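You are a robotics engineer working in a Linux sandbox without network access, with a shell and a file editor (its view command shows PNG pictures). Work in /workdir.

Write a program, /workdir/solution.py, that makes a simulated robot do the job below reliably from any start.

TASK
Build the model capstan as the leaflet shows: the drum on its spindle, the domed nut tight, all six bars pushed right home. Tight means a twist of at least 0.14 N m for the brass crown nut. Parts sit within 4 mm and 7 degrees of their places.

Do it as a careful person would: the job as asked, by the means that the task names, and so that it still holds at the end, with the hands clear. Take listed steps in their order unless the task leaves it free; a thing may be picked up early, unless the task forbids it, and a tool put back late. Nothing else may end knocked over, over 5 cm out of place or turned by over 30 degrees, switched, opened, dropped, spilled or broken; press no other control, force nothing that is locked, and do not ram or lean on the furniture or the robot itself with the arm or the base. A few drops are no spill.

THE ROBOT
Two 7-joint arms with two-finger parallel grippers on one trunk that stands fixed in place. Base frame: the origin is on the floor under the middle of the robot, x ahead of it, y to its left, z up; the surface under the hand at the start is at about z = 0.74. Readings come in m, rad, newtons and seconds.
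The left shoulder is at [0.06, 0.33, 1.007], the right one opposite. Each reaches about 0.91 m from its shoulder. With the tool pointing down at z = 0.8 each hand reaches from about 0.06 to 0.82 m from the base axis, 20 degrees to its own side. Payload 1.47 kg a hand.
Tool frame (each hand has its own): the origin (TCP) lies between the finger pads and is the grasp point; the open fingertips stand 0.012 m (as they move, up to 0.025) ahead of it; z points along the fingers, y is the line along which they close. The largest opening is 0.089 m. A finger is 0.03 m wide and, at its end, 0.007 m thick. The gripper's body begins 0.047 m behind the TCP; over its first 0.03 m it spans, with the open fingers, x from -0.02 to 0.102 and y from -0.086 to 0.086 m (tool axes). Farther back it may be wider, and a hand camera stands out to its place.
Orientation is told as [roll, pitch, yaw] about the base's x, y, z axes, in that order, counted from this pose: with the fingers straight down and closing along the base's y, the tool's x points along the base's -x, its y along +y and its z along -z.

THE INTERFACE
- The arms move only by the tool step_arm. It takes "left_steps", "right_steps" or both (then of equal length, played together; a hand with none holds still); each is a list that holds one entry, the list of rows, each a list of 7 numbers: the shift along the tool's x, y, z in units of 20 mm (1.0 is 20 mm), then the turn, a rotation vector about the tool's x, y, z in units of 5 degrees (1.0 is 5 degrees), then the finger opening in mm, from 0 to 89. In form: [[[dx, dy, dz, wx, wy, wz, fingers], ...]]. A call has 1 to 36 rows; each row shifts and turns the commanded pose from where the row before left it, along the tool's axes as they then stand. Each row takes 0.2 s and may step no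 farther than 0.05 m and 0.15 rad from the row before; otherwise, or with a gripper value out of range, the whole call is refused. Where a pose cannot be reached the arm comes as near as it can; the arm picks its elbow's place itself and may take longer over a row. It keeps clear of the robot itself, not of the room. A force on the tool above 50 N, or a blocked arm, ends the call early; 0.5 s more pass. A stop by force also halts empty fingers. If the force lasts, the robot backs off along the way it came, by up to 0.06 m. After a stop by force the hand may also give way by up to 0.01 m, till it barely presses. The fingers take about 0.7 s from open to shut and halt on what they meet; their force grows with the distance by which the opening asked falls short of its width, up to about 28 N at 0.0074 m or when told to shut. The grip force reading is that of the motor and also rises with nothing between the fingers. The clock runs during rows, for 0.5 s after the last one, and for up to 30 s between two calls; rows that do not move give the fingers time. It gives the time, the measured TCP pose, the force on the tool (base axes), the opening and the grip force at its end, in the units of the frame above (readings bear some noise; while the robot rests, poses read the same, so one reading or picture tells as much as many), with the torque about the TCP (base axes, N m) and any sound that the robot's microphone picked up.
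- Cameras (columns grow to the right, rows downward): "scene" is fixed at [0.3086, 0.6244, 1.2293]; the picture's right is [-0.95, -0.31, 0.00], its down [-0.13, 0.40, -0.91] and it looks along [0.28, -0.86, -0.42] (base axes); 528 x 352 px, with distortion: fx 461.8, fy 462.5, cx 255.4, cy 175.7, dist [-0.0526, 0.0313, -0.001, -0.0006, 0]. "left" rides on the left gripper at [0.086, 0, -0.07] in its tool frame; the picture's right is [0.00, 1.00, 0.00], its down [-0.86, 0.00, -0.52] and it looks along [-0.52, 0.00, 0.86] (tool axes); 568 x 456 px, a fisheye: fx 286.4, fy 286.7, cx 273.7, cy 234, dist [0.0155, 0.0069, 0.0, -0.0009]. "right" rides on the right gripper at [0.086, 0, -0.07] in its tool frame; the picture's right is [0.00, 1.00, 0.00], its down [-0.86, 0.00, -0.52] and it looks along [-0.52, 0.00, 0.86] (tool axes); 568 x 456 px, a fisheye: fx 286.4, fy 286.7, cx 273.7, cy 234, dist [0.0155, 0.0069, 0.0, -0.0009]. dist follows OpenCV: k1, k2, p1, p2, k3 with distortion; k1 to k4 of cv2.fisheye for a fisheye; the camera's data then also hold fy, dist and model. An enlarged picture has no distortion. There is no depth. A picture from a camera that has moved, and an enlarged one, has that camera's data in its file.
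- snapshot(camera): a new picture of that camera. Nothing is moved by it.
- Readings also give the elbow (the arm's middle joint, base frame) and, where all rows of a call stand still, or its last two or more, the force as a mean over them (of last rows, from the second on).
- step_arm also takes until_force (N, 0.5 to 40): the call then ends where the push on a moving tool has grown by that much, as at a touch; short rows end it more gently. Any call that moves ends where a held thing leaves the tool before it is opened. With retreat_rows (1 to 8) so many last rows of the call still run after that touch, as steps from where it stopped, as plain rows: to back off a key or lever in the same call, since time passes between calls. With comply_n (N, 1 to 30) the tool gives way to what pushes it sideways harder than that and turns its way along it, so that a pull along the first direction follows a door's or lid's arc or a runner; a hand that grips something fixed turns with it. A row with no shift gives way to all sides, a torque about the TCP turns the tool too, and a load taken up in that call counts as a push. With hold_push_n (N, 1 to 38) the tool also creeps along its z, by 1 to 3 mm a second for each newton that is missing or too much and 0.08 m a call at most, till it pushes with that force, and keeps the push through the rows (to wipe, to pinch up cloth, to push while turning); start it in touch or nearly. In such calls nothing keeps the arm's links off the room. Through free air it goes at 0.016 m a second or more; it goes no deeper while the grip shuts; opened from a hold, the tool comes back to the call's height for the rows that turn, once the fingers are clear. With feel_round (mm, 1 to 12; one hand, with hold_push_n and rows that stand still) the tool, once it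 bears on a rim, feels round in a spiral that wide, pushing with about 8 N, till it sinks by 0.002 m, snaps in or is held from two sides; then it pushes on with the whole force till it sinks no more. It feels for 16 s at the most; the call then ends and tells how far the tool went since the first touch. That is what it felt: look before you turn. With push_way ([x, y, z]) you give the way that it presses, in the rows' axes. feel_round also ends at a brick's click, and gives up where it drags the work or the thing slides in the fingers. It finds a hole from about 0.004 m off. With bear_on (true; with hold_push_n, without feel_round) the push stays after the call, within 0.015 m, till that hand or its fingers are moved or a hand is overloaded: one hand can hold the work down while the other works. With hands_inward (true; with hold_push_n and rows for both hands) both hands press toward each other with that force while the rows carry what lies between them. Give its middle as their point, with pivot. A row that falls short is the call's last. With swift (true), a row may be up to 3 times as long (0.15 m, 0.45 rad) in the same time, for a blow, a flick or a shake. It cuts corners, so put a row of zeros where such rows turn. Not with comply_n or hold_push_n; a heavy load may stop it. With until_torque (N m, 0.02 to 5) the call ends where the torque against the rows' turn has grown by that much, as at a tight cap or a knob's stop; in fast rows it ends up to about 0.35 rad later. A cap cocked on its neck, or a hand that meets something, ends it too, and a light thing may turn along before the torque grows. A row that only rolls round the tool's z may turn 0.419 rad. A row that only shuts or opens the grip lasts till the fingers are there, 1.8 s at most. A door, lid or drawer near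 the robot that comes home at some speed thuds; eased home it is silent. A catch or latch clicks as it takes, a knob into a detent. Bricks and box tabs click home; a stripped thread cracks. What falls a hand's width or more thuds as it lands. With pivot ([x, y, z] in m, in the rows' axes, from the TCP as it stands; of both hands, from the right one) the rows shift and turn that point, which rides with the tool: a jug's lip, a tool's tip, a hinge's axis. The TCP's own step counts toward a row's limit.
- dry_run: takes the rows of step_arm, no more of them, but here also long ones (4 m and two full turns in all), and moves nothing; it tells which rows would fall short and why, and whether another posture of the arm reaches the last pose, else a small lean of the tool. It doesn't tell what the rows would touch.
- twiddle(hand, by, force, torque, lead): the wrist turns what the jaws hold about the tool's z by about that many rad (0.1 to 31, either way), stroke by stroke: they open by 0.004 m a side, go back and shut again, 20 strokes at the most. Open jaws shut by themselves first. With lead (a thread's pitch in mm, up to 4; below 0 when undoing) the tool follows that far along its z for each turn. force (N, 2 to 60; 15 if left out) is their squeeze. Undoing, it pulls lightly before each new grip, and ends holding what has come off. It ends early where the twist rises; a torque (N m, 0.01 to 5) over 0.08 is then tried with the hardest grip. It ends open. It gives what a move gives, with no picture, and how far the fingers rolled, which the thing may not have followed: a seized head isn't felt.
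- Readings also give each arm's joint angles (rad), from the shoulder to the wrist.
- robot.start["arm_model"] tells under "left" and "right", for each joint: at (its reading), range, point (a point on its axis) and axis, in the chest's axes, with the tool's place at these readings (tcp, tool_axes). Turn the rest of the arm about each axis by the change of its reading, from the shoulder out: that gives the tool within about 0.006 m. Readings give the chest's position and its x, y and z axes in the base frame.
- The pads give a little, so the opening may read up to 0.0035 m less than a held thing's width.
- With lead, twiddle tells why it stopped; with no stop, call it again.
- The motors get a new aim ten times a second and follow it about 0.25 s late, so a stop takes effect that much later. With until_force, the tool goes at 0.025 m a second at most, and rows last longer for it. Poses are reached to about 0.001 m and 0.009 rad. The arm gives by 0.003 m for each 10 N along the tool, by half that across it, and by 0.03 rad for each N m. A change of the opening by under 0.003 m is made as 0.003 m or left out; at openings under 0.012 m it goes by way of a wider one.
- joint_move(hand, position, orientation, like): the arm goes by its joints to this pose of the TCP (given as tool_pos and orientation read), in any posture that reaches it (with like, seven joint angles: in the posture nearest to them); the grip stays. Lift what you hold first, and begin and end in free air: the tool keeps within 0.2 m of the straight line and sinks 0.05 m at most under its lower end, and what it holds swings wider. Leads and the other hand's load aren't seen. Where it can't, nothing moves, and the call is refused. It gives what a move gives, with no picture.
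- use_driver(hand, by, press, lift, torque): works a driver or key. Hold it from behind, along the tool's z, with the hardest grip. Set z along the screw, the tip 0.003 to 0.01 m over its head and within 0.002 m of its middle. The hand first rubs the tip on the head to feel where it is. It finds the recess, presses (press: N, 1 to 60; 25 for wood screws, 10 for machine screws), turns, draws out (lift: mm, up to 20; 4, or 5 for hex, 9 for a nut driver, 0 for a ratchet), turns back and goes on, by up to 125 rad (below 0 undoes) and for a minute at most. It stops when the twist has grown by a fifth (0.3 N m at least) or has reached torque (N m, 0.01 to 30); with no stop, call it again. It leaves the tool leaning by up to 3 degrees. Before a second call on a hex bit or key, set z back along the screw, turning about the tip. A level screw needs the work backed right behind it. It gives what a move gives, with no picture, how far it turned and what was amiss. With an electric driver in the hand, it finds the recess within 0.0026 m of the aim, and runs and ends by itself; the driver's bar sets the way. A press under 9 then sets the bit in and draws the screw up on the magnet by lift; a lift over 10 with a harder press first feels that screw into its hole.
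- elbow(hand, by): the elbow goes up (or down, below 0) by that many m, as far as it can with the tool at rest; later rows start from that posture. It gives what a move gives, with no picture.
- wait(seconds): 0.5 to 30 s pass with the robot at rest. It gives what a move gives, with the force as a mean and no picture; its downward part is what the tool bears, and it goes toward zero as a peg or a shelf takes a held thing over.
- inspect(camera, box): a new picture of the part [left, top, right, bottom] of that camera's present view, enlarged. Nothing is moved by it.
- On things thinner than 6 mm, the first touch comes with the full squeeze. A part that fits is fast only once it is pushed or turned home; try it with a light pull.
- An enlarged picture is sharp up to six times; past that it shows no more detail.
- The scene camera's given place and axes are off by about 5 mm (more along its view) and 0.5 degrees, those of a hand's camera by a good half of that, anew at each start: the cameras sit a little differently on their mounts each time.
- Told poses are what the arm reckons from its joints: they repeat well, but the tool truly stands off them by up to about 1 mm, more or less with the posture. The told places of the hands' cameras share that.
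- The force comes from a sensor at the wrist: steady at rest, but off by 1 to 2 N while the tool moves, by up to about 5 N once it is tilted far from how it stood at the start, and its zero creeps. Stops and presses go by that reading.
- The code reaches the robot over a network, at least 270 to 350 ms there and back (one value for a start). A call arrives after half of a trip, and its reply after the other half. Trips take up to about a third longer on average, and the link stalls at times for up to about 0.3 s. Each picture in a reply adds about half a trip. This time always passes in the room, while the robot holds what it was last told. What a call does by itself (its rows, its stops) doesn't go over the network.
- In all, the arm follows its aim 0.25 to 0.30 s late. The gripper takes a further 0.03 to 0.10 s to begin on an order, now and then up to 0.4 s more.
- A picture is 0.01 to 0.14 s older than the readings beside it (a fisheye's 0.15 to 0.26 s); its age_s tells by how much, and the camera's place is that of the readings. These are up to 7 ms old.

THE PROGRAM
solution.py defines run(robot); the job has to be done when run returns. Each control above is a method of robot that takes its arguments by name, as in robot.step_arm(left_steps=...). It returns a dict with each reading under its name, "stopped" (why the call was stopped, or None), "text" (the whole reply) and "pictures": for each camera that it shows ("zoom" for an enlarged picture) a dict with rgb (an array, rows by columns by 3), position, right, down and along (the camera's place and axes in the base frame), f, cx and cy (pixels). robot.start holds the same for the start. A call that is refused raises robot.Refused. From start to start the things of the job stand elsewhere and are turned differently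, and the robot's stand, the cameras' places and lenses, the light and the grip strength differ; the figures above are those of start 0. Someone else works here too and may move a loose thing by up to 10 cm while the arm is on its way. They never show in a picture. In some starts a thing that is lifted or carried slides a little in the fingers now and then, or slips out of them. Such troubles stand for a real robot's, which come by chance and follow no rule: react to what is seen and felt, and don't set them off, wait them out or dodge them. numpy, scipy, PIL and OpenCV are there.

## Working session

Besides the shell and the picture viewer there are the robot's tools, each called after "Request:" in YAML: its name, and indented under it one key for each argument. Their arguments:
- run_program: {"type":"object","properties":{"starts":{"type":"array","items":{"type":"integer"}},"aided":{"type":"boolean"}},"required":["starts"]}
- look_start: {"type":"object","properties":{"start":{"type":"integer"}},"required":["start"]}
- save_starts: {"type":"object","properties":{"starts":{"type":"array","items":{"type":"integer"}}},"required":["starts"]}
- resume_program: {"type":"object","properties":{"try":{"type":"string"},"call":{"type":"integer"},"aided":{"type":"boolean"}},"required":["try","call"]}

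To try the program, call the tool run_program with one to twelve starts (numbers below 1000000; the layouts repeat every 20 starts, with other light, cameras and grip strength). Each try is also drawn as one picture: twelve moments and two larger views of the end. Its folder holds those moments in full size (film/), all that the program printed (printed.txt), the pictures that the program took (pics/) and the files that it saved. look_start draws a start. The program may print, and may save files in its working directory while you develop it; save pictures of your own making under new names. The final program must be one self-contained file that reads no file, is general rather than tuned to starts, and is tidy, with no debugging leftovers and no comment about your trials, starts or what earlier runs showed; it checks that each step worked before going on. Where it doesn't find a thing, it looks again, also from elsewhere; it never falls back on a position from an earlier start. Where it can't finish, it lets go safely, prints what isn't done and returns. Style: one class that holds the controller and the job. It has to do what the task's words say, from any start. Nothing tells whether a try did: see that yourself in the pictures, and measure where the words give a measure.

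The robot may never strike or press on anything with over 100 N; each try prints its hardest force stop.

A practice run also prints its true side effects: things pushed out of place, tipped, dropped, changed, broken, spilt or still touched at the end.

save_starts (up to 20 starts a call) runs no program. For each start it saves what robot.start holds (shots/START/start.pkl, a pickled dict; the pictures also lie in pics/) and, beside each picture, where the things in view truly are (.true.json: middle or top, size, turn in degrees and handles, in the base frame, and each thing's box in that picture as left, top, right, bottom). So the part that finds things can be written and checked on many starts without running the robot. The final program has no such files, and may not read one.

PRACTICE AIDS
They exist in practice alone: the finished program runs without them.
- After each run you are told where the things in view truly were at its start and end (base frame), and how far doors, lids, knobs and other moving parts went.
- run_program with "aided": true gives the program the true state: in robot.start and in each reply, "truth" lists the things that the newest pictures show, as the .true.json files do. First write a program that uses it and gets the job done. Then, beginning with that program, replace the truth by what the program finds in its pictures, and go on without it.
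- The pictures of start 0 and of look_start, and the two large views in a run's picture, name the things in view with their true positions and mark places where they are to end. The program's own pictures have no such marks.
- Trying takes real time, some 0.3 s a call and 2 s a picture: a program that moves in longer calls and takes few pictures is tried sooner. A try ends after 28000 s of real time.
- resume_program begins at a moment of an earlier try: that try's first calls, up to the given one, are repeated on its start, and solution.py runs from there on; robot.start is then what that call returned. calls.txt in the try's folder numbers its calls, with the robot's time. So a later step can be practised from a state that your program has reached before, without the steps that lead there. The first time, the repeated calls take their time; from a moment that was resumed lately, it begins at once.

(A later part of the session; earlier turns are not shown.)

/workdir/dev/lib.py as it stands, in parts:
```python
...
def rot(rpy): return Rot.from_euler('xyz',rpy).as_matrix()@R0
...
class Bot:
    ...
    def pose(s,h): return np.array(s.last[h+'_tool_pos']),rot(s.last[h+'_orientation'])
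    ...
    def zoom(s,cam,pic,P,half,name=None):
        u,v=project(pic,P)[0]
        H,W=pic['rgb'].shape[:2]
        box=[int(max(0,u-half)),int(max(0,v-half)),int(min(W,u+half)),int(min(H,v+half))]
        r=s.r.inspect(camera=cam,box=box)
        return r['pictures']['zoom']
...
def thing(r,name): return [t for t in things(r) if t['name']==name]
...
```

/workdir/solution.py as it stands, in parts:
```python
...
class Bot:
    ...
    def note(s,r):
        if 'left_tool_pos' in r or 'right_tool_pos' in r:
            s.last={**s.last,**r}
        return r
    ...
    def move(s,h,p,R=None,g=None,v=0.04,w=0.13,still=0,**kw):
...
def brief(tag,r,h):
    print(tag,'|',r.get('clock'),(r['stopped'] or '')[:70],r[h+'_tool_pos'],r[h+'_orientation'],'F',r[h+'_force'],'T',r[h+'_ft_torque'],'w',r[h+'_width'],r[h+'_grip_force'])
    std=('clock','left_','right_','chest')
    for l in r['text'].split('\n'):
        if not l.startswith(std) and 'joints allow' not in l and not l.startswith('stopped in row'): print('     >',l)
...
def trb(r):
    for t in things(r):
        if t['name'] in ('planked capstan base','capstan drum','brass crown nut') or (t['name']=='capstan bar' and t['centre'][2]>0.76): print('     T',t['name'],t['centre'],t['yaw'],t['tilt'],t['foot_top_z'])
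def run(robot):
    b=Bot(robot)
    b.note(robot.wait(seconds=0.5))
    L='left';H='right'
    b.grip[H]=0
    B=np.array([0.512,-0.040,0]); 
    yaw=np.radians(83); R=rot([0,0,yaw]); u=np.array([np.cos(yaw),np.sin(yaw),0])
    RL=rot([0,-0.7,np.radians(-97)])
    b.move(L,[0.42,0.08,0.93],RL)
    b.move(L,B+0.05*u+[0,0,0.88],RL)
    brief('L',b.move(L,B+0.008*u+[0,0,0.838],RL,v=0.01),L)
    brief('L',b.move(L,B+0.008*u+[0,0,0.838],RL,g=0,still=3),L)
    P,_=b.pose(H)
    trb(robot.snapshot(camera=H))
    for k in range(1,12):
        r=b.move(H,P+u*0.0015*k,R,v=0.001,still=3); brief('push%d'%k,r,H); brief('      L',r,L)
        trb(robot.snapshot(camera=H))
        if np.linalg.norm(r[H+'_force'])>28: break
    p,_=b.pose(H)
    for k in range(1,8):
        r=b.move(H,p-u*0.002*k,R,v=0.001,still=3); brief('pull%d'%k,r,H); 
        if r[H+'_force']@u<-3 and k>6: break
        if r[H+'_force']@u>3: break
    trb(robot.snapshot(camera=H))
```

```bash
cd /workdir; grep -v nut runs/006_start0/printed.txt | cut -c1-200
```

```text
L | 272.3  [0.422, 0.0421, 0.9176] [-0.028, -0.634, -1.314] F [0.6, 0.3, 0.2] T [-0.02, 0.08, -0.05] w 0.0889 0.2
     > left hand out of reach, approached as far as the arm can: row 1 (row 1: joint 7 at its end (1 is at the shoulder); short by 0.008 m and 0.017 rad)
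L | 273.9  [0.422, 0.042, 0.918] [-0.028, -0.634, -1.314] F [0.5, 0.0, 0.2] T [0.02, 0.06, -0.05] w 0.0 22.6
     > left hand out of reach, approached as far as the arm can: row 1 (row 1: joint 7 at its end (1 is at the shoulder); short by 0.035 m and 0.087 rad)
     T planked capstan base [0.512, -0.039, 0.798] -92.0 0 [0.74, 0.856]
     T capstan drum [0.512, -0.038, 0.807] -97.0 0 [0.769, 0.845]
     T capstan bar [0.504, -0.104, 0.833] -97.0 0 [0.828, 0.838]
push1 | 276.3  [0.5024, -0.1135, 0.847] [-0.005, 0.0, 1.449] F [-1.2, -5.1, 0.5] T [-0.07, -0.03, 0.02] w 0.0099 27.9
      L | 276.3  [0.422, 0.042, 0.918] [-0.028, -0.634, -1.314] F [0.4, 0.1, 0.2] T [0.01, 0.05, -0.04] w 0.0 22.4
     T planked capstan base [0.512, -0.039, 0.798] -92.0 0 [0.74, 0.856]
     T capstan drum [0.512, -0.038, 0.807] -97.0 0 [0.769, 0.845]
     T capstan bar [0.504, -0.104, 0.833] -97.0 0 [0.828, 0.838]
push2 | 278.8  [0.5027, -0.1102, 0.8471] [0.007, -0.002, 1.445] F [-0.7, -5.6, 0.4] T [-0.05, -0.03, -0.03] w 0.0099 28.0
      L | 278.8  [0.422, 0.042, 0.918] [-0.028, -0.634, -1.314] F [0.5, 0.2, 0.3] T [0.01, 0.06, -0.04] w 0.0 23.1
     T planked capstan base [0.512, -0.035, 0.798] -92.0 0 [0.74, 0.856]
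     T capstan drum [0.512, -0.035, 0.807] -97.0 0 [0.769, 0.845]
     T capstan bar [0.504, -0.1, 0.833] -97.0 0 [0.828, 0.838]
push3 | 281.2  [0.5029, -0.1089, 0.8472] [0.0, -0.002, 1.45] F [-0.4, -4.9, 0.3] T [-0.03, -0.07, -0.05] w 0.0099 27.6
      L | 281.2  [0.422, 0.042, 0.918] [-0.028, -0.634, -1.314] F [0.6, 0.1, 0.1] T [0.0, 0.07, -0.05] w 0.0 23.1
     T planked capstan base [0.512, -0.034, 0.798] -92.0 0 [0.74, 0.856]
     T capstan drum [0.513, -0.033, 0.807] -97.0 0 [0.769, 0.845]
     T capstan bar [0.504, -0.099, 0.833] -97.0 0 [0.828, 0.838]
push4 | 283.5  [0.5031, -0.1085, 0.8473] [0.0, 0.002, 1.45] F [-1.2, -5.2, 0.9] T [-0.03, -0.04, 0.01] w 0.0099 28.2
      L | 283.5  [0.422, 0.042, 0.918] [-0.028, -0.634, -1.314] F [0.5, 0.2, 0.1] T [-0.01, 0.05, -0.04] w 0.0 22.8
     T planked capstan base [0.512, -0.033, 0.798] -92.0 0 [0.74, 0.856]
     T capstan drum [0.513, -0.033, 0.807] -97.0 0 [0.769, 0.845]
     T capstan bar [0.504, -0.098, 0.833] -97.0 0 [0.828, 0.838]
push5 | 286.1  [0.5032, -0.1058, 0.8469] [0.0, -0.002, 1.448] F [-1.1, -6.0, 1.7] T [0.04, -0.06, 0.0] w 0.0099 28.0
      L | 286.1  [0.422, 0.042, 0.918] [-0.028, -0.634, -1.314] F [0.5, 0.2, 0.2] T [0.0, 0.06, -0.05] w 0.0 22.6
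     T planked capstan base [0.513, -0.031, 0.798] -92.0 0 [0.74, 0.856]
     T capstan drum [0.513, -0.03, 0.807] -97.0 0 [0.769, 0.845]
     T capstan bar [0.505, -0.096, 0.833] -97.0 0 [0.828, 0.838]
push6 | 288.5  [0.5033, -0.1043, 0.847] [0.0, 0.0, 1.448] F [-0.7, -5.2, 0.8] T [0.0, -0.06, -0.02] w 0.0099 28.0
      L | 288.5  [0.422, 0.042, 0.918] [-0.028, -0.634, -1.314] F [0.5, 0.0, 0.1] T [0.01, 0.06, -0.04] w 0.0 23.4
     T planked capstan base [0.513, -0.029, 0.798] -92.0 0 [0.74, 0.856]
     T capstan drum [0.513, -0.029, 0.807] -97.0 0 [0.769, 0.845]
     T capstan bar [0.505, -0.094, 0.833] -97.0 0 [0.827, 0.838]
push7 | 290.9  [0.5033, -0.103, 0.8468] [0.0, 0.0, 1.448] F [-0.7, -5.3, 0.9] T [0.01, -0.06, -0.03] w 0.0099 27.8
      L | 290.9  [0.422, 0.042, 0.918] [-0.028, -0.634, -1.314] F [0.6, 0.2, 0.2] T [-0.01, 0.06, -0.05] w 0.0 22.6
     T planked capstan base [0.513, -0.028, 0.798] -92.0 0 [0.74, 0.856]
     T capstan drum [0.513, -0.028, 0.807] -97.0 0 [0.769, 0.845]
     T capstan bar [0.505, -0.093, 0.833] -97.0 0 [0.828, 0.838]
push8 | 293.3  [0.5035, -0.1025, 0.8469] [0.0, 0.0, 1.448] F [-1.0, -5.6, 1.1] T [0.01, -0.05, 0.0] w 0.0099 27.9
      L | 293.3  [0.422, 0.042, 0.918] [-0.028, -0.634, -1.314] F [0.5, 0.1, 0.3] T [0.01, 0.06, -0.05] w 0.0 22.6
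     T planked capstan base [0.513, -0.027, 0.798] -92.0 0 [0.74, 0.856]
     T capstan drum [0.513, -0.027, 0.807] -97.0 0 [0.769, 0.845]
     T capstan bar [0.505, -0.092, 0.833] -97.0 0 [0.827, 0.838]
push9 | 295.9  [0.5045, -0.1001, 0.847] [0.0, 0.0, 1.45] F [-1.6, -5.5, 1.0] T [0.0, -0.08, 0.02] w 0.0099 28.2
      L | 295.9  [0.422, 0.042, 0.918] [-0.028, -0.634, -1.314] F [0.5, 0.1, 0.1] T [0.0, 0.06, -0.05] w 0.0 22.7
     T planked capstan base [0.514, -0.025, 0.798] -92.0 0 [0.74, 0.856]
     T capstan drum [0.514, -0.025, 0.807] -97.0 0 [0.769, 0.845]
     T capstan bar [0.506, -0.09, 0.833] -97.0 0 [0.828, 0.838]
push10 | 298.3  [0.5042, -0.0982, 0.8473] [0.0, 0.002, 1.447] F [-0.2, -4.7, 0.1] T [-0.04, -0.1, -0.07] w 0.0099 28.0
      L | 298.3  [0.422, 0.042, 0.918] [-0.028, -0.634, -1.314] F [0.7, 0.2, 0.3] T [0.0, 0.08, -0.06] w 0.0 22.4
     T planked capstan base [0.514, -0.023, 0.798] -92.0 0 [0.74, 0.856]
     T capstan drum [0.514, -0.023, 0.807] -97.0 0 [0.769, 0.845]
     T capstan bar [0.506, -0.088, 0.833] -97.0 0 [0.828, 0.838]
push11 | 300.7  [0.5044, -0.0973, 0.8474] [0.0, 0.002, 1.449] F [-1.0, -5.6, 0.4] T [-0.01, -0.08, -0.02] w 0.0099 28.1
      L | 300.7  [0.422, 0.042, 0.918] [-0.028, -0.634, -1.314] F [0.6, 0.2, 0.3] T [0.0, 0.07, -0.05] w 0.0 22.4
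     T planked capstan base [0.514, -0.022, 0.798] -92.0 0 [0.74, 0.856]
     T capstan drum [0.514, -0.022, 0.807] -97.0 0 [0.769, 0.845]
     T capstan bar [0.506, -0.087, 0.833] -97.0 0 [0.828, 0.838]
pull1 | 303.0  [0.5043, -0.0973, 0.8472] [0.0, 0.0, 1.45] F [-0.2, -1.0, -0.5] T [-0.01, -0.08, -0.03] w 0.0099 28.3
pull2 | 305.3  [0.5034, -0.1008, 0.847] [0.0, 0.0, 1.45] F [-0.5, 0.3, -0.3] T [-0.04, -0.09, -0.01] w 0.0099 27.2
pull3 | 307.4  [0.5041, -0.1037, 0.8473] [0.0, 0.0, 1.45] F [-0.3, 0.5, -1.0] T [-0.07, -0.06, 0.01] w 0.0099 28.5
pull4 | 309.3  [0.5032, -0.1048, 0.8477] [0.0, 0.0, 1.45] F [-0.2, 0.4, -1.3] T [-0.06, -0.03, 0.01] w 0.0099 27.8
pull5 | 311.3  [0.5034, -0.1075, 0.8473] [0.0, 0.0, 1.45] F [-0.7, 0.1, -1.0] T [-0.01, -0.1, 0.01] w 0.0099 27.8
pull6 | 313.2  [0.5024, -0.1085, 0.847] [0.0, 0.0, 1.45] F [-0.5, 0.2, -0.5] T [-0.04, -0.09, 0.0] w 0.0099 28.2
pull7 | 315.3  [0.5029, -0.112, 0.8474] [0.0, 0.0, 1.442] F [0.1, 0.2, -0.7] T [-0.04, 0.0, -0.01] w 0.0099 28.3
     T planked capstan base [0.514, -0.022, 0.798] -92.0 0 [0.74, 0.856]
     T capstan drum [0.514, -0.022, 0.807] -97.0 0 [0.769, 0.845]
     T capstan bar [0.504, -0.102, 0.833] -97.0 0 [0.828, 0.838]
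```

```bash
cd /workdir; python3 - <<'E'
s=open('solution.py').read()
s=s.replace("b.move(L,[0.42,0.08,0.93],RL)","b.move(L,[0.45,0.2,1.0]); brief('jm',b.note(robot.joint_move(hand=L,position=[0.5,0.12,0.97],orientation=[0,-0.7,float(np.radians(-97))])),L); print(b.last['left_joint angles'])")
s=s.replace("brief('      L',r,L)\n        trb(robot.snapshot(camera=H))","print('      L',r['left_force'],r['left_tool_pos'])\n        if k%2: trb(robot.snapshot(camera=H))").replace("u*0.0015*k","u*0.002*k")
open('solution.py','w').write(s)
E
```

```text
(no output)
```

Request:
resume_program:
  try: "005_start0"
  call: 72
  aided: true

```text
start 0: the program ran to its end; ended at 326 s after 32 calls; force stops 0; side effects: cs drum is still touched; cs bar0 is still touched; picture: runs/007_start0/film.png
truly, at the start (base frame, m): planked capstan base middle [0.51, -0.052, 0.798], turned -93.0 degrees; capstan drum middle [0.552, 0.104, 0.778], turned -97.0 degrees; capstan bar middle [0.554, -0.316, 0.757], turned -77.0 degrees; capstan bar middle [0.595, -0.308, 0.757], turned -82.0 degrees; capstan bar middle [0.636, -0.3, 0.757], turned -78.0 degrees; capstan bar middle [0.677, -0.292, 0.757], turned -76.0 degrees; capstan bar middle [0.719, -0.284, 0.757], turned -81.0 degrees; capstan bar middle [0.76, -0.276, 0.757], turned -79.0 degrees; brass crown nut middle [0.504, -0.181, 0.748], turned 45.0 degrees; orange funnel middle [0.508, 0.26, 0.761], turned -90.0 degrees; brass thumb nut middle [0.573, 0.26, 0.748], turned 90.0 degrees; safety goggles middle [0.15, -0.7, 0.987], turned -180.0 degrees; brass thumb nut middle [0.635, 0.26, 0.748], turned 90.0 degrees; towing winch middle [0.441, 0.335, 0.753], turned -96.0 degrees; ballast bar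 middle [0.503, 0.335, 0.748], turned -93.0 degrees; ballast bar middle [0.553, 0.335, 0.748], turned -87.0 degrees
truly, at the end (base frame, m): planked capstan base middle [0.512, -0.036, 0.798], turned -92.0 degrees; capstan drum middle [0.512, -0.036, 0.807], turned -98.0 degrees; capstan bar middle [0.503, -0.108, 0.832], turned -97.0 degrees; capstan bar middle [0.595, -0.308, 0.757], turned -82.0 degrees; capstan bar middle [0.636, -0.3, 0.757], turned -78.0 degrees; capstan bar middle [0.677, -0.292, 0.757], turned -76.0 degrees; capstan bar middle [0.719, -0.284, 0.757], turned -81.0 degrees; capstan bar middle [0.76, -0.276, 0.757], turned -79.0 degrees; brass crown nut middle [0.512, -0.036, 0.854], turned 47.0 degrees; bar rest middle [0.657, -0.296, 0.746], turned -79.0 degrees; capstan leaflet middle [0.806, 0.027, 0.873], turned -93.0 degrees; orange funnel middle [0.508, 0.26, 0.761], turned -90.0 degrees; brass thumb nut middle [0.573, 0.26, 0.748], turned 90.0 degrees; brass thumb nut middle [0.635, 0.26, 0.748], turned 90.0 degrees
0.769, 0.845]
     T capstan bar [0.507, -0.093, 0.833] -97.0 0 [0.827, 0.838]
     T brass crown nut [0.515, -0.028, 0.854] 47.0 0 [0.846, 0.863]
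push8 | 301.4  [0.5057, -0.0982, 0.8477] [-0.002, -0.005, 1.448] F [3.7, -22.8, -0.4] T [-0.33, -0.17, -0.34] w 0.0099 27.6
      L [-4.0, 16.7, 3.6] [0.5159, -0.0214, 0.8382]
push9 | 303.4  [0.5052, -0.0961, 0.8477] [-0.002, 0.005, 1.442] F [4.7, -22.8, -1.1] T [-0.31, -0.15, -0.37] w 0.0099 28.2
      L [-4.2, 16.6, 3.7] [0.5158, -0.0215, 0.8382]
     T planked capstan base [0.515, -0.028, 0.798] -92.0 0 [0.74, 0.856]
     T capstan drum [0.515, -0.028, 0.807] -97.0 0 [0.769, 0.845]
     T capstan bar [0.506, -0.093, 0.833] -98.0 1 [0.827, 0.839]
     T brass crown nut [0.515, -0.028, 0.854] 47.0 0 [0.846, 0.863]
push10 | 305.8  [0.5059, -0.0943, 0.848] [-0.003, 0.0, 1.452] F [5.0, -22.7, -1.1] T [-0.34, -0.13, -0.43] w 0.0099 28.1
      L [-4.5, 16.8, 3.7] [0.5158, -0.0214, 0.8382]
push11 | 307.9  [0.5058, -0.0924, 0.8474] [0.0, 0.0, 1.445] F [4.9, -22.6, 0.1] T [-0.34, -0.17, -0.39] w 0.0099 28.3
      L [-4.3, 17.0, 3.8] [0.5158, -0.0213, 0.8382]
     T planked capstan base [0.515, -0.028, 0.798] -92.0 0 [0.74, 0.856]
     T capstan drum [0.515, -0.027, 0.807] -98.0 0 [0.769, 0.845]
     T capstan bar [0.506, -0.092, 0.833] -98.0 0 [0.828, 0.838]
     T brass crown nut [0.515, -0.028, 0.854] 47.0 0 [0.846, 0.863]
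pull1 | 310.3  [0.5056, -0.0924, 0.8474] [-0.002, 0.0, 1.445] F [6.1, -20.8, -0.5] T [-0.31, -0.15, -0.43] w 0.0099 27.5
pull2 | 312.6  [0.5055, -0.0928, 0.8474] [0.0, -0.004, 1.456] F [7.3, -14.8, -2.6] T [-0.29, -0.22, -0.53] w 0.0099 28.0
pull3 | 315.2  [0.5042, -0.0951, 0.8477] [0.0, -0.009, 1.454] F [8.1, -9.4, -3.7] T [-0.3, -0.21, -0.54] w 0.0104 27.6
pull4 | 317.9  [0.5035, -0.0971, 0.8482] [-0.002, -0.002, 1.452] F [6.3, -5.7, -2.4] T [-0.16, -0.15, -0.42] w 0.0099 28.3
pull5 | 320.6  [0.5035, -0.0994, 0.848] [0.005, -0.003, 1.461] F [5.2, -2.8, -2.4] T [-0.1, -0.16, -0.33] w 0.0099 27.8
pull6 | 323.2  [0.5031, -0.1018, 0.8478] [-0.002, -0.003, 1.457] F [3.1, 1.0, -1.2] T [-0.07, -0.1, -0.18] w 0.0099 28.1
pull7 | 325.7  [0.5026, -0.1077, 0.847] [0.004, -0.003, 1.448] F [-0.4, 0.6, 1.2] T [0.05, -0.06, 0.01] w 0.0099 28.2
     T planked capstan base [0.512, -0.036, 0.798] -92.0 0 [0.74, 0.856]
     T capstan drum [0.512, -0.036, 0.807] -98.0 0 [0.769, 0.845]
     T capstan bar [0.503, -0.108, 0.832] -97.0 0 [0.827, 0.838]
     T brass crown nut [0.512, -0.036, 0.854] 47.0 0 [0.846, 0.863]
```

```bash
cd /workdir; grep -v "nut\|drum" runs/007_start0/printed.txt | cut -c1-170
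```

```text
jm | 274.2  [0.4998, 0.1201, 0.9699] [0.0, -0.701, -1.693] F [0.4, 0.4, 0.1] T [-0.04, 0.04, -0.03] w 0.0889 0.0
[0.356, 0.033, -0.195, 2.115, 0.808, 1.121, 1.196]
L | 277.9  [0.5126, -0.0327, 0.8376] [0.002, -0.702, -1.696] F [0.5, 0.3, 0.5] T [0.01, 0.06, -0.05] w 0.0889 0.0
L | 280.1  [0.5131, -0.032, 0.8383] [-0.007, -0.696, -1.685] F [-2.0, 0.4, 0.9] T [0.03, 0.06, -0.1] w 0.058 27.6
     T planked capstan base [0.512, -0.039, 0.798] -92.0 0 [0.74, 0.856]
     T capstan bar [0.504, -0.104, 0.833] -97.0 0 [0.828, 0.838]
push1 | 282.6  [0.5028, -0.1133, 0.8471] [-0.005, 0.0, 1.447] F [-0.4, -5.2, 0.2] T [-0.11, -0.06, -0.02] w 0.0099 27.9
      L [-0.2, 0.7, 0.2] [0.5136, -0.0315, 0.8382]
     T planked capstan base [0.512, -0.038, 0.798] -92.0 0 [0.74, 0.856]
     T capstan bar [0.504, -0.103, 0.833] -97.0 0 [0.828, 0.838]
push2 | 285.3  [0.5033, -0.1123, 0.8471] [0.007, 0.002, 1.449] F [-0.7, -9.1, 0.8] T [-0.05, -0.06, -0.03] w 0.0099 28.1
      L [-0.4, 3.3, 0.2] [0.5136, -0.0303, 0.8382]
push3 | 287.8  [0.5041, -0.1095, 0.8467] [0.0, 0.003, 1.449] F [-0.5, -12.0, 1.5] T [-0.08, -0.06, -0.05] w 0.0099 28.0
      L [-1.6, 7.4, 1.2] [0.5144, -0.0276, 0.8381]
     T planked capstan base [0.513, -0.035, 0.798] -92.0 0 [0.74, 0.856]
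     T capstan bar [0.505, -0.1, 0.833] -97.0 0 [0.827, 0.838]
push4 | 290.6  [0.5038, -0.1084, 0.8469] [-0.004, 0.005, 1.44] F [0.7, -13.9, 0.3] T [-0.18, -0.08, -0.11] w 0.0099 28.1
      L [-1.7, 8.8, 1.3] [0.5145, -0.0267, 0.8382]
push5 | 293.1  [0.5042, -0.1065, 0.8468] [0.007, 0.005, 1.442] F [0.8, -17.4, 0.0] T [-0.24, -0.08, -0.12] w 0.0099 27.7
      L [-2.5, 11.6, 2.2] [0.5147, -0.0249, 0.8382]
     T planked capstan base [0.514, -0.032, 0.798] -92.0 0 [0.74, 0.856]
     T capstan bar [0.506, -0.097, 0.832] -98.0 0 [0.827, 0.838]
push6 | 296.1  [0.5049, -0.1042, 0.8467] [0.001, 0.002, 1.444] F [1.2, -20.5, -0.8] T [-0.35, -0.12, -0.19] w 0.0099 28.5
      L [-3.4, 14.9, 3.3] [0.5156, -0.0226, 0.8383]
push7 | 298.6  [0.5053, -0.102, 0.8469] [-0.004, 0.003, 1.445] F [2.1, -22.3, -1.1] T [-0.36, -0.12, -0.25] w 0.0099 27.9
      L [-3.8, 16.3, 3.6] [0.516, -0.0215, 0.8383]
     T planked capstan base [0.515, -0.028, 0.798] -92.0 0 [0.74, 0.856]
     T capstan bar [0.507, -0.093, 0.833] -97.0 0 [0.827, 0.838]
push8 | 301.4  [0.5057, -0.0982, 0.8477] [-0.002, -0.005, 1.448] F [3.7, -22.8, -0.4] T [-0.33, -0.17, -0.34] w 0.0099 27.6
      L [-4.0, 16.7, 3.6] [0.5159, -0.0214, 0.8382]
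push9 | 303.4  [0.5052, -0.0961, 0.8477] [-0.002, 0.005, 1.442] F [4.7, -22.8, -1.1] T [-0.31, -0.15, -0.37] w 0.0099 28.2
      L [-4.2, 16.6, 3.7] [0.5158, -0.0215, 0.8382]
     T planked capstan base [0.515, -0.028, 0.798] -92.0 0 [0.74, 0.856]
     T capstan bar [0.506, -0.093, 0.833] -98.0 1 [0.827, 0.839]
push10 | 305.8  [0.5059, -0.0943, 0.848] [-0.003, 0.0, 1.452] F [5.0, -22.7, -1.1] T [-0.34, -0.13, -0.43] w 0.0099 28.1
      L [-4.5, 16.8, 3.7] [0.5158, -0.0214, 0.8382]
push11 | 307.9  [0.5058, -0.0924, 0.8474] [0.0, 0.0, 1.445] F [4.9, -22.6, 0.1] T [-0.34, -0.17, -0.39] w 0.0099 28.3
      L [-4.3, 17.0, 3.8] [0.5158, -0.0213, 0.8382]
     T planked capstan base [0.515, -0.028, 0.798] -92.0 0 [0.74, 0.856]
     T capstan bar [0.506, -0.092, 0.833] -98.0 0 [0.828, 0.838]
pull1 | 310.3  [0.5056, -0.0924, 0.8474] [-0.002, 0.0, 1.445] F [6.1, -20.8, -0.5] T [-0.31, -0.15, -0.43] w 0.0099 27.5
pull2 | 312.6  [0.5055, -0.0928, 0.8474] [0.0, -0.004, 1.456] F [7.3, -14.8, -2.6] T [-0.29, -0.22, -0.53] w 0.0099 28.0
pull3 | 315.2  [0.5042, -0.0951, 0.8477] [0.0, -0.009, 1.454] F [8.1, -9.4, -3.7] T [-0.3, -0.21, -0.54] w 0.0104 27.6
pull4 | 317.9  [0.5035, -0.0971, 0.8482] [-0.002, -0.002, 1.452] F [6.3, -5.7, -2.4] T [-0.16, -0.15, -0.42] w 0.0099 28.3
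pull5 | 320.6  [0.5035, -0.0994, 0.848] [0.005, -0.003, 1.461] F [5.2, -2.8, -2.4] T [-0.1, -0.16, -0.33] w 0.0099 27.8
pull6 | 323.2  [0.5031, -0.1018, 0.8478] [-0.002, -0.003, 1.457] F [3.1, 1.0, -1.2] T [-0.07, -0.1, -0.18] w 0.0099 28.1
pull7 | 325.7  [0.5026, -0.1077, 0.847] [0.004, -0.003, 1.448] F [-0.4, 0.6, 1.2] T [0.05, -0.06, 0.01] w 0.0099 28.2
     T planked capstan base [0.512, -0.036, 0.798] -92.0 0 [0.74, 0.856]
     T capstan bar [0.503, -0.108, 0.832] -97.0 0 [0.827, 0.838]
```

```bash
cd /workdir; tail -1 runs/007_start0/calls.txt; cat dev/lib.py > solution.py; cat >> solution.py <<'E'
def run(robot):
    b=Bot(robot)
    b.note(robot.wait(seconds=0.5))
    L='left';H='right'
    b.grip[H]=0; b.grip[L]=0
    B=np.array([0.512,-0.036,0]); 
    yaw=np.radians(83); R=rot([0,0,yaw]); u=np.array([np.cos(yaw),np.sin(yaw),0])
    p,_=b.pose(H)
    b.move(H,p,R,g=25,still=2)
    b.move(H,p-0.08*u,R,v=0.02)
    b.move(H,p-0.08*u,R,g=0,still=2)
    trb(robot.snapshot(camera=H))
    r=b.move(H,p-0.03*u,R,v=0.002,until_force=32); brief('endpush',r,H); brief('L',r,L)
    trb(robot.snapshot(camera=H))
    r=b.note(robot.wait(seconds=1));brief('endpush',r,H)
    p,_=b.pose(H)
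    r=b.move(H,p+0.004*u,R,v=0.001,still=3); brief('endpush',r,H); brief('L',r,L)
    trb(robot.snapshot(camera=H))
    b.move(H,p-0.025*u,R,v=0.005)
    pl,RL=b.pose(L)
    b.move(L,pl,g=89,still=2); b.move(L,pl+[0,0.08,0.08])
    r=robot.snapshot(camera=L); trb(r)
    B=np.array(thing(r,'planked capstan base')[0]['centre']); B[2]=0
    b.move(H,p-0.025*u,R,g=25,still=2)
    P=B-0.08*u+[0,0,0.8475]
    b.move(H,P,R,v=0.01); b.move(H,P,R,g=0,still=2)
    brief('pull',b.move(H,P-0.003*u,R,v=0.001,still=3),H); trb(robot.snapshot(camera=H))
    brief('push',b.move(H,P,R,v=0.001,still=3),H)
    for k in range(1,7):
        a=yaw-np.radians(10*k); R=rot([0,0,a]); u=np.array([np.cos(a),np.sin(a),0])
        brief('turn',b.move(H,B-0.08*u+[0,0,0.8475],R,w=0.04,still=3),H)
        if k%2==0: trb(robot.snapshot(camera=H))
    p,_=b.pose(H)
    b.move(H,p,R,g=25,still=2)
    b.move(H,p+[0,0,0.1],R); trb(robot.snapshot(camera=H))
    b.move(H,[0.62,-0.12,0.92],rot([0,-0.7,0.3]),g=89)
    r=robot.snapshot(camera=H)
    b.zoom(H,r['pictures'][H],[0.765,-0.11,0.81],75)
E
```

```text
104 326.0 s snapshot
```

Request:
resume_program:
  try: "007_start0"
  call: 104
  aided: true

```text
start 0: the program ran to its end; ended at 383 s after 35 calls; force stops 0; side effects: none; picture: runs/008_start0/film.png
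truly, at the start (base frame, m): planked capstan base middle [0.51, -0.052, 0.798], turned -93.0 degrees; capstan drum middle [0.552, 0.104, 0.778], turned -97.0 degrees; capstan bar middle [0.554, -0.316, 0.757], turned -77.0 degrees; capstan bar middle [0.595, -0.308, 0.757], turned -82.0 degrees; capstan bar middle [0.636, -0.3, 0.757], turned -78.0 degrees; capstan bar middle [0.677, -0.292, 0.757], turned -76.0 degrees; capstan bar middle [0.719, -0.284, 0.757], turned -81.0 degrees; capstan bar middle [0.76, -0.276, 0.757], turned -79.0 degrees; brass crown nut middle [0.504, -0.181, 0.748], turned 45.0 degrees; orange funnel middle [0.508, 0.26, 0.761], turned -90.0 degrees; brass thumb nut middle [0.573, 0.26, 0.748], turned 90.0 degrees; safety goggles middle [0.15, -0.7, 0.987], turned -180.0 degrees; brass thumb nut middle [0.635, 0.26, 0.748], turned 90.0 degrees; towing winch middle [0.441, 0.335, 0.753], turned -96.0 degrees; ballast bar middle [0.503, 0.335, 0.748], turned -93.0 degrees; ballast bar middle [0.553, 0.335, 0.748], turned -87.0 degrees
truly, at the end (base frame, m): planked capstan base middle [0.542, 0.044, 0.798], turned -94.0 degrees; capstan drum middle [0.542, 0.044, 0.807], turned -135.0 degrees; capstan bar middle [0.494, -0.003, 0.83], turned -136.0 degrees; capstan bar middle [0.595, -0.308, 0.757], turned -82.0 degrees; capstan bar middle [0.636, -0.3, 0.757], turned -78.0 degrees; capstan bar middle [0.677, -0.292, 0.757], turned -76.0 degrees; capstan bar middle [0.719, -0.284, 0.757], turned -81.0 degrees; capstan bar middle [0.76, -0.276, 0.757], turned -79.0 degrees; brass crown nut middle [0.542, 0.044, 0.854], turned 46.0 degrees; bar rest middle [0.657, -0.296, 0.746], turned -79.0 degrees; capstan leaflet middle [0.806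, 0.027, 0.873], turned -93.0 degrees; orange funnel middle [0.508, 0.26, 0.761], turned -90.0 degrees; brass thumb nut middle [0.635, 0.26, 0.748], turned 90.0 degrees; ballast bar middle [0.553, 0.335, 0.748], turned -87.0 degrees; blue rudder servo middle [0.608, 0.335, 0.754], turned -80.0 degrees
0.807] -105.0 0 [0.769, 0.845]
     T capstan bar [0.502, -0.09, 0.83] -102.0 3 [0.823, 0.838]
     T brass crown nut [0.517, -0.025, 0.854] 46.0 0 [0.846, 0.863]
pull | 357.4 stopped in row 6 (right hand): the held thing left the tool; the comma [0.5072, -0.1053, 0.8485] [-0.003, -0.005, 1.449] F [-0.6, -0.1, 0.2] T [0.04, -0.11, 0.0] w 0.0 22.4
     T planked capstan base [0.531, 0.029, 0.798] -93.0 0 [0.74, 0.856]
     T capstan drum [0.531, 0.029, 0.807] -102.0 0 [0.769, 0.845]
     T capstan bar [0.517, -0.036, 0.83] -102.0 3 [0.823, 0.838]
     T brass crown nut [0.531, 0.029, 0.854] 46.0 0 [0.846, 0.863]
push | 359.7  [0.5069, -0.1046, 0.8476] [-0.003, -0.005, 1.449] F [-0.8, -0.7, 0.2] T [0.0, -0.11, 0.01] w 0.0 21.6
turn | 362.2  [0.4939, -0.1016, 0.8476] [-0.002, 0.003, 1.277] F [-0.6, -0.9, 0.1] T [-0.01, -0.06, 0.01] w 0.0 22.1
turn | 364.7  [0.481, -0.0974, 0.8471] [0.005, 0.002, 1.096] F [-1.5, -3.0, 0.4] T [-0.03, -0.05, 0.0] w 0.0 22.2
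     T planked capstan base [0.531, 0.029, 0.798] -93.0 0 [0.74, 0.856]
     T capstan drum [0.531, 0.029, 0.807] -109.0 0 [0.769, 0.845]
     T capstan bar [0.507, -0.033, 0.83] -112.0 3 [0.822, 0.838]
     T brass crown nut [0.531, 0.029, 0.854] 46.0 0 [0.846, 0.863]
turn | 367.7  [0.4678, -0.0889, 0.8475] [0.002, 0.002, 0.923] F [-2.3, -3.9, 0.2] T [-0.04, -0.02, 0.02] w 0.0 22.1
turn | 370.2  [0.459, -0.0801, 0.8471] [0.0, 0.0, 0.75] F [-3.4, -4.2, 0.2] T [-0.04, -0.09, 0.02] w 0.0 22.3
     T planked capstan base [0.533, 0.033, 0.798] -93.0 0 [0.74, 0.856]
     T capstan drum [0.534, 0.034, 0.807] -120.0 0 [0.769, 0.845]
     T capstan bar [0.499, -0.022, 0.83] -122.0 3 [0.823, 0.838]
     T brass crown nut [0.533, 0.033, 0.854] 46.0 0 [0.846, 0.863]
turn | 373.1  [0.4491, -0.0685, 0.8478] [-0.009, 0.002, 0.58] F [-3.4, -3.7, 0.1] T [-0.04, -0.04, 0.0] w 0.0 21.9
turn | 375.6  [0.4433, -0.0563, 0.8468] [0.009, 0.002, 0.401] F [-3.6, -3.2, 0.2] T [-0.05, -0.04, 0.0] w 0.0 22.2
     T planked capstan base [0.538, 0.04, 0.798] -94.0 0 [0.74, 0.856]
     T capstan drum [0.539, 0.041, 0.807] -130.0 0 [0.769, 0.845]
     T capstan bar [0.495, -0.009, 0.83] -132.0 3 [0.823, 0.838]
     T brass crown nut [0.538, 0.04, 0.854] 46.0 0 [0.846, 0.863]
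     T planked capstan base [0.542, 0.044, 0.798] -94.0 0 [0.74, 0.856]
     T capstan drum [0.542, 0.044, 0.807] -135.0 0 [0.769, 0.845]
     T capstan bar [0.494, -0.003, 0.83] -136.0 3 [0.823, 0.838]
     T brass crown nut [0.542, 0.044, 0.854] 46.0 0 [0.846, 0.863]
```

```bash
cd /workdir; grep -v "nut" runs/008_start0/printed.txt | cut -c1-170; cp $(ls runs/008_start0/pics/*zoom.png | tail -1) dev/a.png
```

```text
     T planked capstan base [0.512, -0.036, 0.798] -92.0 0 [0.74, 0.856]
     T capstan drum [0.512, -0.036, 0.807] -98.0 0 [0.769, 0.845]
     T capstan bar [0.503, -0.108, 0.829] -97.0 4 [0.82, 0.838]
endpush | 338.7  [0.4986, -0.1538, 0.8441] [0.01, 0.023, 1.429] F [-4.5, -23.7, 2.4] T [-0.38, -0.03, -0.01] w 0.0 21.6
L | 338.7  [0.5213, -0.0175, 0.8383] [0.0, -0.686, -1.669] F [3.2, 17.8, 1.2] T [0.18, 0.07, 0.05] w 0.0577 27.2
     T planked capstan base [0.521, -0.018, 0.798] -93.0 0 [0.74, 0.856]
     T capstan drum [0.521, -0.018, 0.807] -101.0 0 [0.769, 0.845]
     T capstan bar [0.509, -0.086, 0.828] -99.0 6 [0.817, 0.838]
endpush | 341.0  [0.4992, -0.1522, 0.8449] [0.01, 0.019, 1.431] F [-4.5, -22.2, 3.8] T [-0.33, 0.01, 0.0] w 0.0 21.6
endpush | 343.3  [0.4989, -0.1477, 0.8448] [-0.003, -0.002, 1.452] F [-5.7, -21.5, 4.3] T [-0.33, 0.0, 0.0] w 0.0 22.4
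L | 343.3  [0.5219, -0.0177, 0.8384] [0.002, -0.684, -1.665] F [4.3, 17.0, 0.6] T [0.2, 0.04, 0.18] w 0.0572 26.0
     T planked capstan base [0.522, -0.014, 0.798] -94.0 0 [0.74, 0.856]
     T capstan drum [0.522, -0.014, 0.807] -104.0 1 [0.769, 0.846]
     T capstan bar [0.51, -0.079, 0.828] -100.0 5 [0.819, 0.838]
     T planked capstan base [0.517, -0.025, 0.798] -94.0 0 [0.74, 0.856]
     T capstan drum [0.517, -0.025, 0.807] -105.0 0 [0.769, 0.845]
     T capstan bar [0.502, -0.09, 0.83] -102.0 3 [0.823, 0.838]
pull | 357.4 stopped in row 6 (right hand): the held thing left the tool; the comma [0.5072, -0.1053, 0.8485] [-0.003, -0.005, 1.449] F [-0.6, -0.1, 0.2] T [0.04, -0.11, 
     T planked capstan base [0.531, 0.029, 0.798] -93.0 0 [0.74, 0.856]
     T capstan drum [0.531, 0.029, 0.807] -102.0 0 [0.769, 0.845]
     T capstan bar [0.517, -0.036, 0.83] -102.0 3 [0.823, 0.838]
push | 359.7  [0.5069, -0.1046, 0.8476] [-0.003, -0.005, 1.449] F [-0.8, -0.7, 0.2] T [0.0, -0.11, 0.01] w 0.0 21.6
turn | 362.2  [0.4939, -0.1016, 0.8476] [-0.002, 0.003, 1.277] F [-0.6, -0.9, 0.1] T [-0.01, -0.06, 0.01] w 0.0 22.1
turn | 364.7  [0.481, -0.0974, 0.8471] [0.005, 0.002, 1.096] F [-1.5, -3.0, 0.4] T [-0.03, -0.05, 0.0] w 0.0 22.2
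     T planked capstan base [0.531, 0.029, 0.798] -93.0 0 [0.74, 0.856]
     T capstan drum [0.531, 0.029, 0.807] -109.0 0 [0.769, 0.845]
     T capstan bar [0.507, -0.033, 0.83] -112.0 3 [0.822, 0.838]
turn | 367.7  [0.4678, -0.0889, 0.8475] [0.002, 0.002, 0.923] F [-2.3, -3.9, 0.2] T [-0.04, -0.02, 0.02] w 0.0 22.1
turn | 370.2  [0.459, -0.0801, 0.8471] [0.0, 0.0, 0.75] F [-3.4, -4.2, 0.2] T [-0.04, -0.09, 0.02] w 0.0 22.3
     T planked capstan base [0.533, 0.033, 0.798] -93.0 0 [0.74, 0.856]
     T capstan drum [0.534, 0.034, 0.807] -120.0 0 [0.769, 0.845]
     T capstan bar [0.499, -0.022, 0.83] -122.0 3 [0.823, 0.838]
turn | 373.1  [0.4491, -0.0685, 0.8478] [-0.009, 0.002, 0.58] F [-3.4, -3.7, 0.1] T [-0.04, -0.04, 0.0] w 0.0 21.9
turn | 375.6  [0.4433, -0.0563, 0.8468] [0.009, 0.002, 0.401] F [-3.6, -3.2, 0.2] T [-0.05, -0.04, 0.0] w 0.0 22.2
     T planked capstan base [0.538, 0.04, 0.798] -94.0 0 [0.74, 0.856]
     T capstan drum [0.539, 0.041, 0.807] -130.0 0 [0.769, 0.845]
     T capstan bar [0.495, -0.009, 0.83] -132.0 3 [0.823, 0.838]
     T planked capstan base [0.542, 0.044, 0.798] -94.0 0 [0.74, 0.856]
     T capstan drum [0.542, 0.044, 0.807] -135.0 0 [0.769, 0.845]
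     T capstan bar [0.494, -0.003, 0.83] -136.0 3 [0.823, 0.838]
```

View /workdir/dev/a.png

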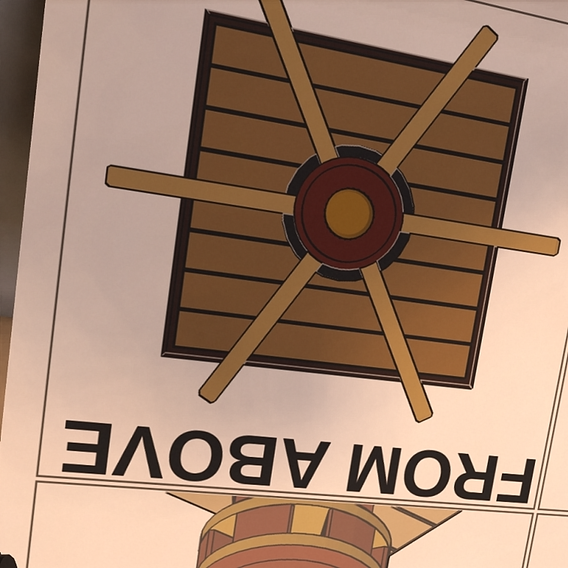

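```bash
cd /workdir; python3 - <<'E'
import cv2,numpy as np
im=cv2.imread('dev/a.png')
src=np.float32([[204.5,9.5],[528.5,77.5],[473.5,389],[162,356]])
dst=np.float32([[-85,-85],[85,-85],[85,85],[-85,85]])
H=cv2.getPerspectiveTransform(src,dst)
for p in [(106,175.5),(560,247),(349,213),(295,208),(403,218),(490,28),(207,400),(425,420),(284,207),(414,218)]:
    q=H@[*p,1]; q=q[:2]/q[2]; print(p,q.round(1),np.hypot(*q).round(1))
E
```

```text
(106, 175.5) [-1.214e+02 -1.000e-01] 121.4
(560, 247) [121.    0.2] 121.0
(349, 213) [-0.2 -0.3] 0.4
(295, 208) [-28.4   1.4] 28.5
(403, 218) [29.  -2.1] 29.0
(490, 28) [  59.1 -105.3] 120.7
(207, 400) [-59.8 105.6] 121.3
(425, 420) [ 59.8 105.2] 121.1
(284, 207) [-34.1   1.7] 34.1
(414, 218) [34.9 -3. ] 35.1
```

```bash
cd /workdir; df -h . | tail -1; cat dev/lib.py > solution.py; cat >> solution.py <<'E'
def run(robot):
    b=Bot(robot); H='right'
    r=b.note(robot.joint_move(hand=H,position=[0.55,-0.30,1.0],orientation=[0,0,1.5708],like=[0,0,0,1.8,0,1.3,1.5])); brief('jm',r,H); print(r['right_joint angles'])
    p=np.array([0.55,-0.30,1.0]); R=rot([0,0,1.5708])
    rng=np.random.default_rng(0)
    def go(q,Q,still=0,v=0.03,**kw):
        nonlocal p,R
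        rows=b.rows(p,R,q,Q,89,v)+[[0,0,0,0,0,0,89]]*still
        r=b.note(robot.step_arm(right_steps=[rows],**kw)); p,R=q,Q
        m,M=b.pose(H); return np.round((m-p)*1000,1),np.round(np.degrees(Rot.from_matrix(M@R.T).as_rotvec()),2)
    for i in range(7):
        q=np.array([0.55,-0.25,0.92])+rng.uniform(-0.06,0.06,3)
        print('big',*go(q,R),'| settle',*go(q,R,1),'| settle',*go(q,R,4))
    for i in range(8):
        print('small',*go(p+[0,0.0005,0],R,1))
    for i in range(5):
        print('slow',*go(p+[0,0.004,0],R,0,0.001,until_force=5))
    for i in range(5):
        print('mid',*go(p+[0,-0.01,0],R,2,0.002))
    r=robot.dry_run(right_steps=[b.rows(p,R,np.array([0.74,-0.016,0.88]),R,89,0.01)[:36]]); print(r)
E
```

```text
/dev/vda        252G  1.5G   80G   2% /
```

Request:
run_program:
  starts: [19]

```text
start 19: the program ran to its end; ended at 72 s after 41 calls; force stops 0; side effects: none; picture: runs/009_start19/film.png
truly, at the start (base frame, m): planked capstan base middle [0.74, -0.016, 0.798], turned 106.0 degrees; capstan drum middle [0.573, 0.15, 0.778], turned -87.0 degrees; capstan bar middle [0.574, -0.287, 0.757], turned -69.0 degrees; capstan bar middle [0.614, -0.273, 0.757], turned -74.0 degrees; capstan bar middle [0.654, -0.259, 0.757], turned -70.0 degrees; capstan bar middle [0.693, -0.245, 0.757], turned -68.0 degrees; capstan bar middle [0.733, -0.232, 0.757], turned -73.0 degrees; capstan bar middle [0.772, -0.218, 0.757], turned -71.0 degrees; brass crown nut middle [0.449, 0.03, 0.748], turned -154.0 degrees; safety goggles middle [0.25, -0.65, 0.987], turned -180.0 degrees
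truly, at the end (base frame, m): planked capstan base middle [0.74, -0.016, 0.798], turned 106.0 degrees; capstan drum middle [0.573, 0.15, 0.778], turned -87.0 degrees; capstan bar middle [0.574, -0.287, 0.757], turned -69.0 degrees; capstan bar middle [0.614, -0.273, 0.757], turned -74.0 degrees; capstan bar middle [0.654, -0.259, 0.757], turned -70.0 degrees; capstan bar middle [0.693, -0.245, 0.757], turned -68.0 degrees; capstan bar middle [0.733, -0.232, 0.757], turned -73.0 degrees; capstan bar middle [0.772, -0.218, 0.757], turned -71.0 degrees; brass crown nut middle [0.449, 0.03, 0.748], turned -154.0 degrees; bar rest middle [0.673, -0.252, 0.746], turned -71.0 degrees; safety goggles middle [0.25, -0.65, 0.987], turned -180.0 degrees
jm | 5.5  [0.5502, -0.2999, 1.0001] [-0.002, 0.0, 1.572] F [0.1, 0.0, -0.1] T [0.0, 0.01, 0.0] w 0.0889 0.0
[0.382, 0.054, -0.33, 1.885, 0.019, 1.204, 1.616]
big [ 0.3 -0.2 -0.4] [0.   0.   0.18] | settle [ 0.2 -0.2 -0.2] [ 0.   -0.11  0.18] | settle [ 0.2 -0.2 -0.2] [ 0.   -0.11  0.18]
big [-0.9  0.   0.1] [ 0.   -0.23  0.13] | settle [-0.5  0.  -0. ] [ 0.   -0.11  0.18] | settle [-0.5  0.  -0. ] [ 0.   -0.11  0.18]
big [ 0.4 -0.5 -0.1] [0.   0.   0.07] | settle [-0.4 -0.1 -0.3] [ 0.   -0.11  0.18] | settle [-0.4 -0.1 -0.3] [ 0.   -0.11  0.18]
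big [ 0.2 -0.2  0.3] [ 0.   -0.11  0.13] | settle [-0.5 -0.1 -0.1] [ 0.   -0.11  0.18] | settle [-0.5 -0.1 -0.1] [ 0.   -0.11  0.18]
big [-0.4 -0.3 -0.7] [ 0.06 -0.11  0.18] | settle [-0.1 -0.  -0.6] [ 0.   -0.11  0.18] | settle [-0.1 -0.  -0.6] [ 0.   -0.11  0.18]
big [-0.3 -0.7 -0.1] [ 0.   -0.11  0.07] | settle [-0.1 -0.5  0.1] [ 0.   -0.11  0.18] | settle [-0.1 -0.5  0.1] [ 0.   -0.11  0.18]
big [-0.2 -0.7  0. ] [0.11 0.   0.18] | settle [-0.4 -0.4  0.2] [ 0.   -0.11  0.18] | settle [-0.4 -0.4  0.2] [ 0.   -0.11  0.18]
small [ 0.  -0.1  0. ] [ 0.   -0.11  0.18]
small [ 0.  -0.7  0.1] [ 0.   -0.11  0.18]
small [-0.7  0.4  0. ] [ 0.   -0.11  0.18]
small [-0.7 -0.2  0. ] [ 0.   -0.11  0.18]
small [-0.7 -0.6  0. ] [ 0.   -0.11  0.18]
small [-0.1 -0.2  0. ] [ 0.   -0.11  0.18]
small [-0.1 -0.7  0.1] [ 0.   -0.11  0.18]
small [-0.8 -0.   0.1] [ 0.   -0.11  0.18]
slow [-0.6 -0.2 -0.1] [ 0.   -0.11  0.18]
slow [-0.9  0.2  0.1] [ 0.   -0.11  0.18]
slow [-0.5 -0.5  0.2] [ 0.   -0.11  0.18]
slow [-0.7  0.4  0.4] [ 0.   -0.11  0.18]
slow [-0.4 -0.6  0.2] [ 0.   -0.11  0.18]
mid [-0.8 -0.1  0.2] [ 0.   -0.11  0.18]
mid [-0.5 -0.2  0.2] [ 0.   -0.11  0.18]
mid [-0.9 -0.6  0.1] [ 0.   -0.11  0.07]
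mid [-0.2 -0.7  0.1] [ 0.   -0.11  0.24]
mid [-0.5 -1.1  0. ] [ 0.   -0.11  0.24]
{'stopped': None, 'text': 'right hand would fall short: row 32, 33, 34, 35 (row 32: the arm is stretched; short by 0.009 m and 0.0 rad; no clear posture reaches the last pose from here; it does with the tool turned by [0.0, -0.524, 0.0] rad about the base axes)', 'right hand would fall short': 'row 32, 33, 34, 35 (row 32: the arm is stretched; short by 0.009 m and 0.0 rad; no clear posture reaches the last pose from here; it does with the tool turned by [0.0, -0.524, 0.0] rad about the base axes)', 'pictures': {}}
```

```bash
cd /workdir; head -c 3500 runs/009_start19/printed.txt
```

```text
jm | 5.5  [0.5502, -0.2999, 1.0001] [-0.002, 0.0, 1.572] F [0.1, 0.0, -0.1] T [0.0, 0.01, 0.0] w 0.0889 0.0
[0.382, 0.054, -0.33, 1.885, 0.019, 1.204, 1.616]
big [ 0.3 -0.2 -0.4] [0.   0.   0.18] | settle [ 0.2 -0.2 -0.2] [ 0.   -0.11  0.18] | settle [ 0.2 -0.2 -0.2] [ 0.   -0.11  0.18]
big [-0.9  0.   0.1] [ 0.   -0.23  0.13] | settle [-0.5  0.  -0. ] [ 0.   -0.11  0.18] | settle [-0.5  0.  -0. ] [ 0.   -0.11  0.18]
big [ 0.4 -0.5 -0.1] [0.   0.   0.07] | settle [-0.4 -0.1 -0.3] [ 0.   -0.11  0.18] | settle [-0.4 -0.1 -0.3] [ 0.   -0.11  0.18]
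big [ 0.2 -0.2  0.3] [ 0.   -0.11  0.13] | settle [-0.5 -0.1 -0.1] [ 0.   -0.11  0.18] | settle [-0.5 -0.1 -0.1] [ 0.   -0.11  0.18]
big [-0.4 -0.3 -0.7] [ 0.06 -0.11  0.18] | settle [-0.1 -0.  -0.6] [ 0.   -0.11  0.18] | settle [-0.1 -0.  -0.6] [ 0.   -0.11  0.18]
big [-0.3 -0.7 -0.1] [ 0.   -0.11  0.07] | settle [-0.1 -0.5  0.1] [ 0.   -0.11  0.18] | settle [-0.1 -0.5  0.1] [ 0.   -0.11  0.18]
big [-0.2 -0.7  0. ] [0.11 0.   0.18] | settle [-0.4 -0.4  0.2] [ 0.   -0.11  0.18] | settle [-0.4 -0.4  0.2] [ 0.   -0.11  0.18]
small [ 0.  -0.1  0. ] [ 0.   -0.11  0.18]
small [ 0.  -0.7  0.1] [ 0.   -0.11  0.18]
small [-0.7  0.4  0. ] [ 0.   -0.11  0.18]
small [-0.7 -0.2  0. ] [ 0.   -0.11  0.18]
small [-0.7 -0.6  0. ] [ 0.   -0.11  0.18]
small [-0.1 -0.2  0. ] [ 0.   -0.11  0.18]
small [-0.1 -0.7  0.1] [ 0.   -0.11  0.18]
small [-0.8 -0.   0.1] [ 0.   -0.11  0.18]
slow [-0.6 -0.2 -0.1] [ 0.   -0.11  0.18]
slow [-0.9  0.2  0.1] [ 0.   -0.11  0.18]
slow [-0.5 -0.5  0.2] [ 0.   -0.11  0.18]
slow [-0.7  0.4  0.4] [ 0.   -0.11  0.18]
slow [-0.4 -0.6  0.2] [ 0.   -0.11  0.18]
mid [-0.8 -0.1  0.2] [ 0.   -0.11  0.18]
mid [-0.5 -0.2  0.2] [ 0.   -0.11  0.18]
mid [-0.9 -0.6  0.1] [ 0.   -0.11  0.07]
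mid [-0.2 -0.7  0.1] [ 0.   -0.11  0.24]
mid [-0.5 -1.1  0. ] [ 0.   -0.11  0.24]
{'stopped': None, 'text': 'right hand would fall short: row 32, 33, 34, 35 (row 32: the arm is stretched; short by 0.009 m and 0.0 rad; no clear posture reaches the last pose from here; it does with the tool turned by [0.0, -0.524, 0.0] rad about the base axes)', 'right hand would fall short': 'row 32, 33, 34, 35 (row 32: the arm is stretched; short by 0.009 m and 0.0 rad; no clear posture reaches the last pose from here; it does with the tool turned by [0.0, -0.524, 0.0] rad about the base axes)', 'pictures': {}}
```

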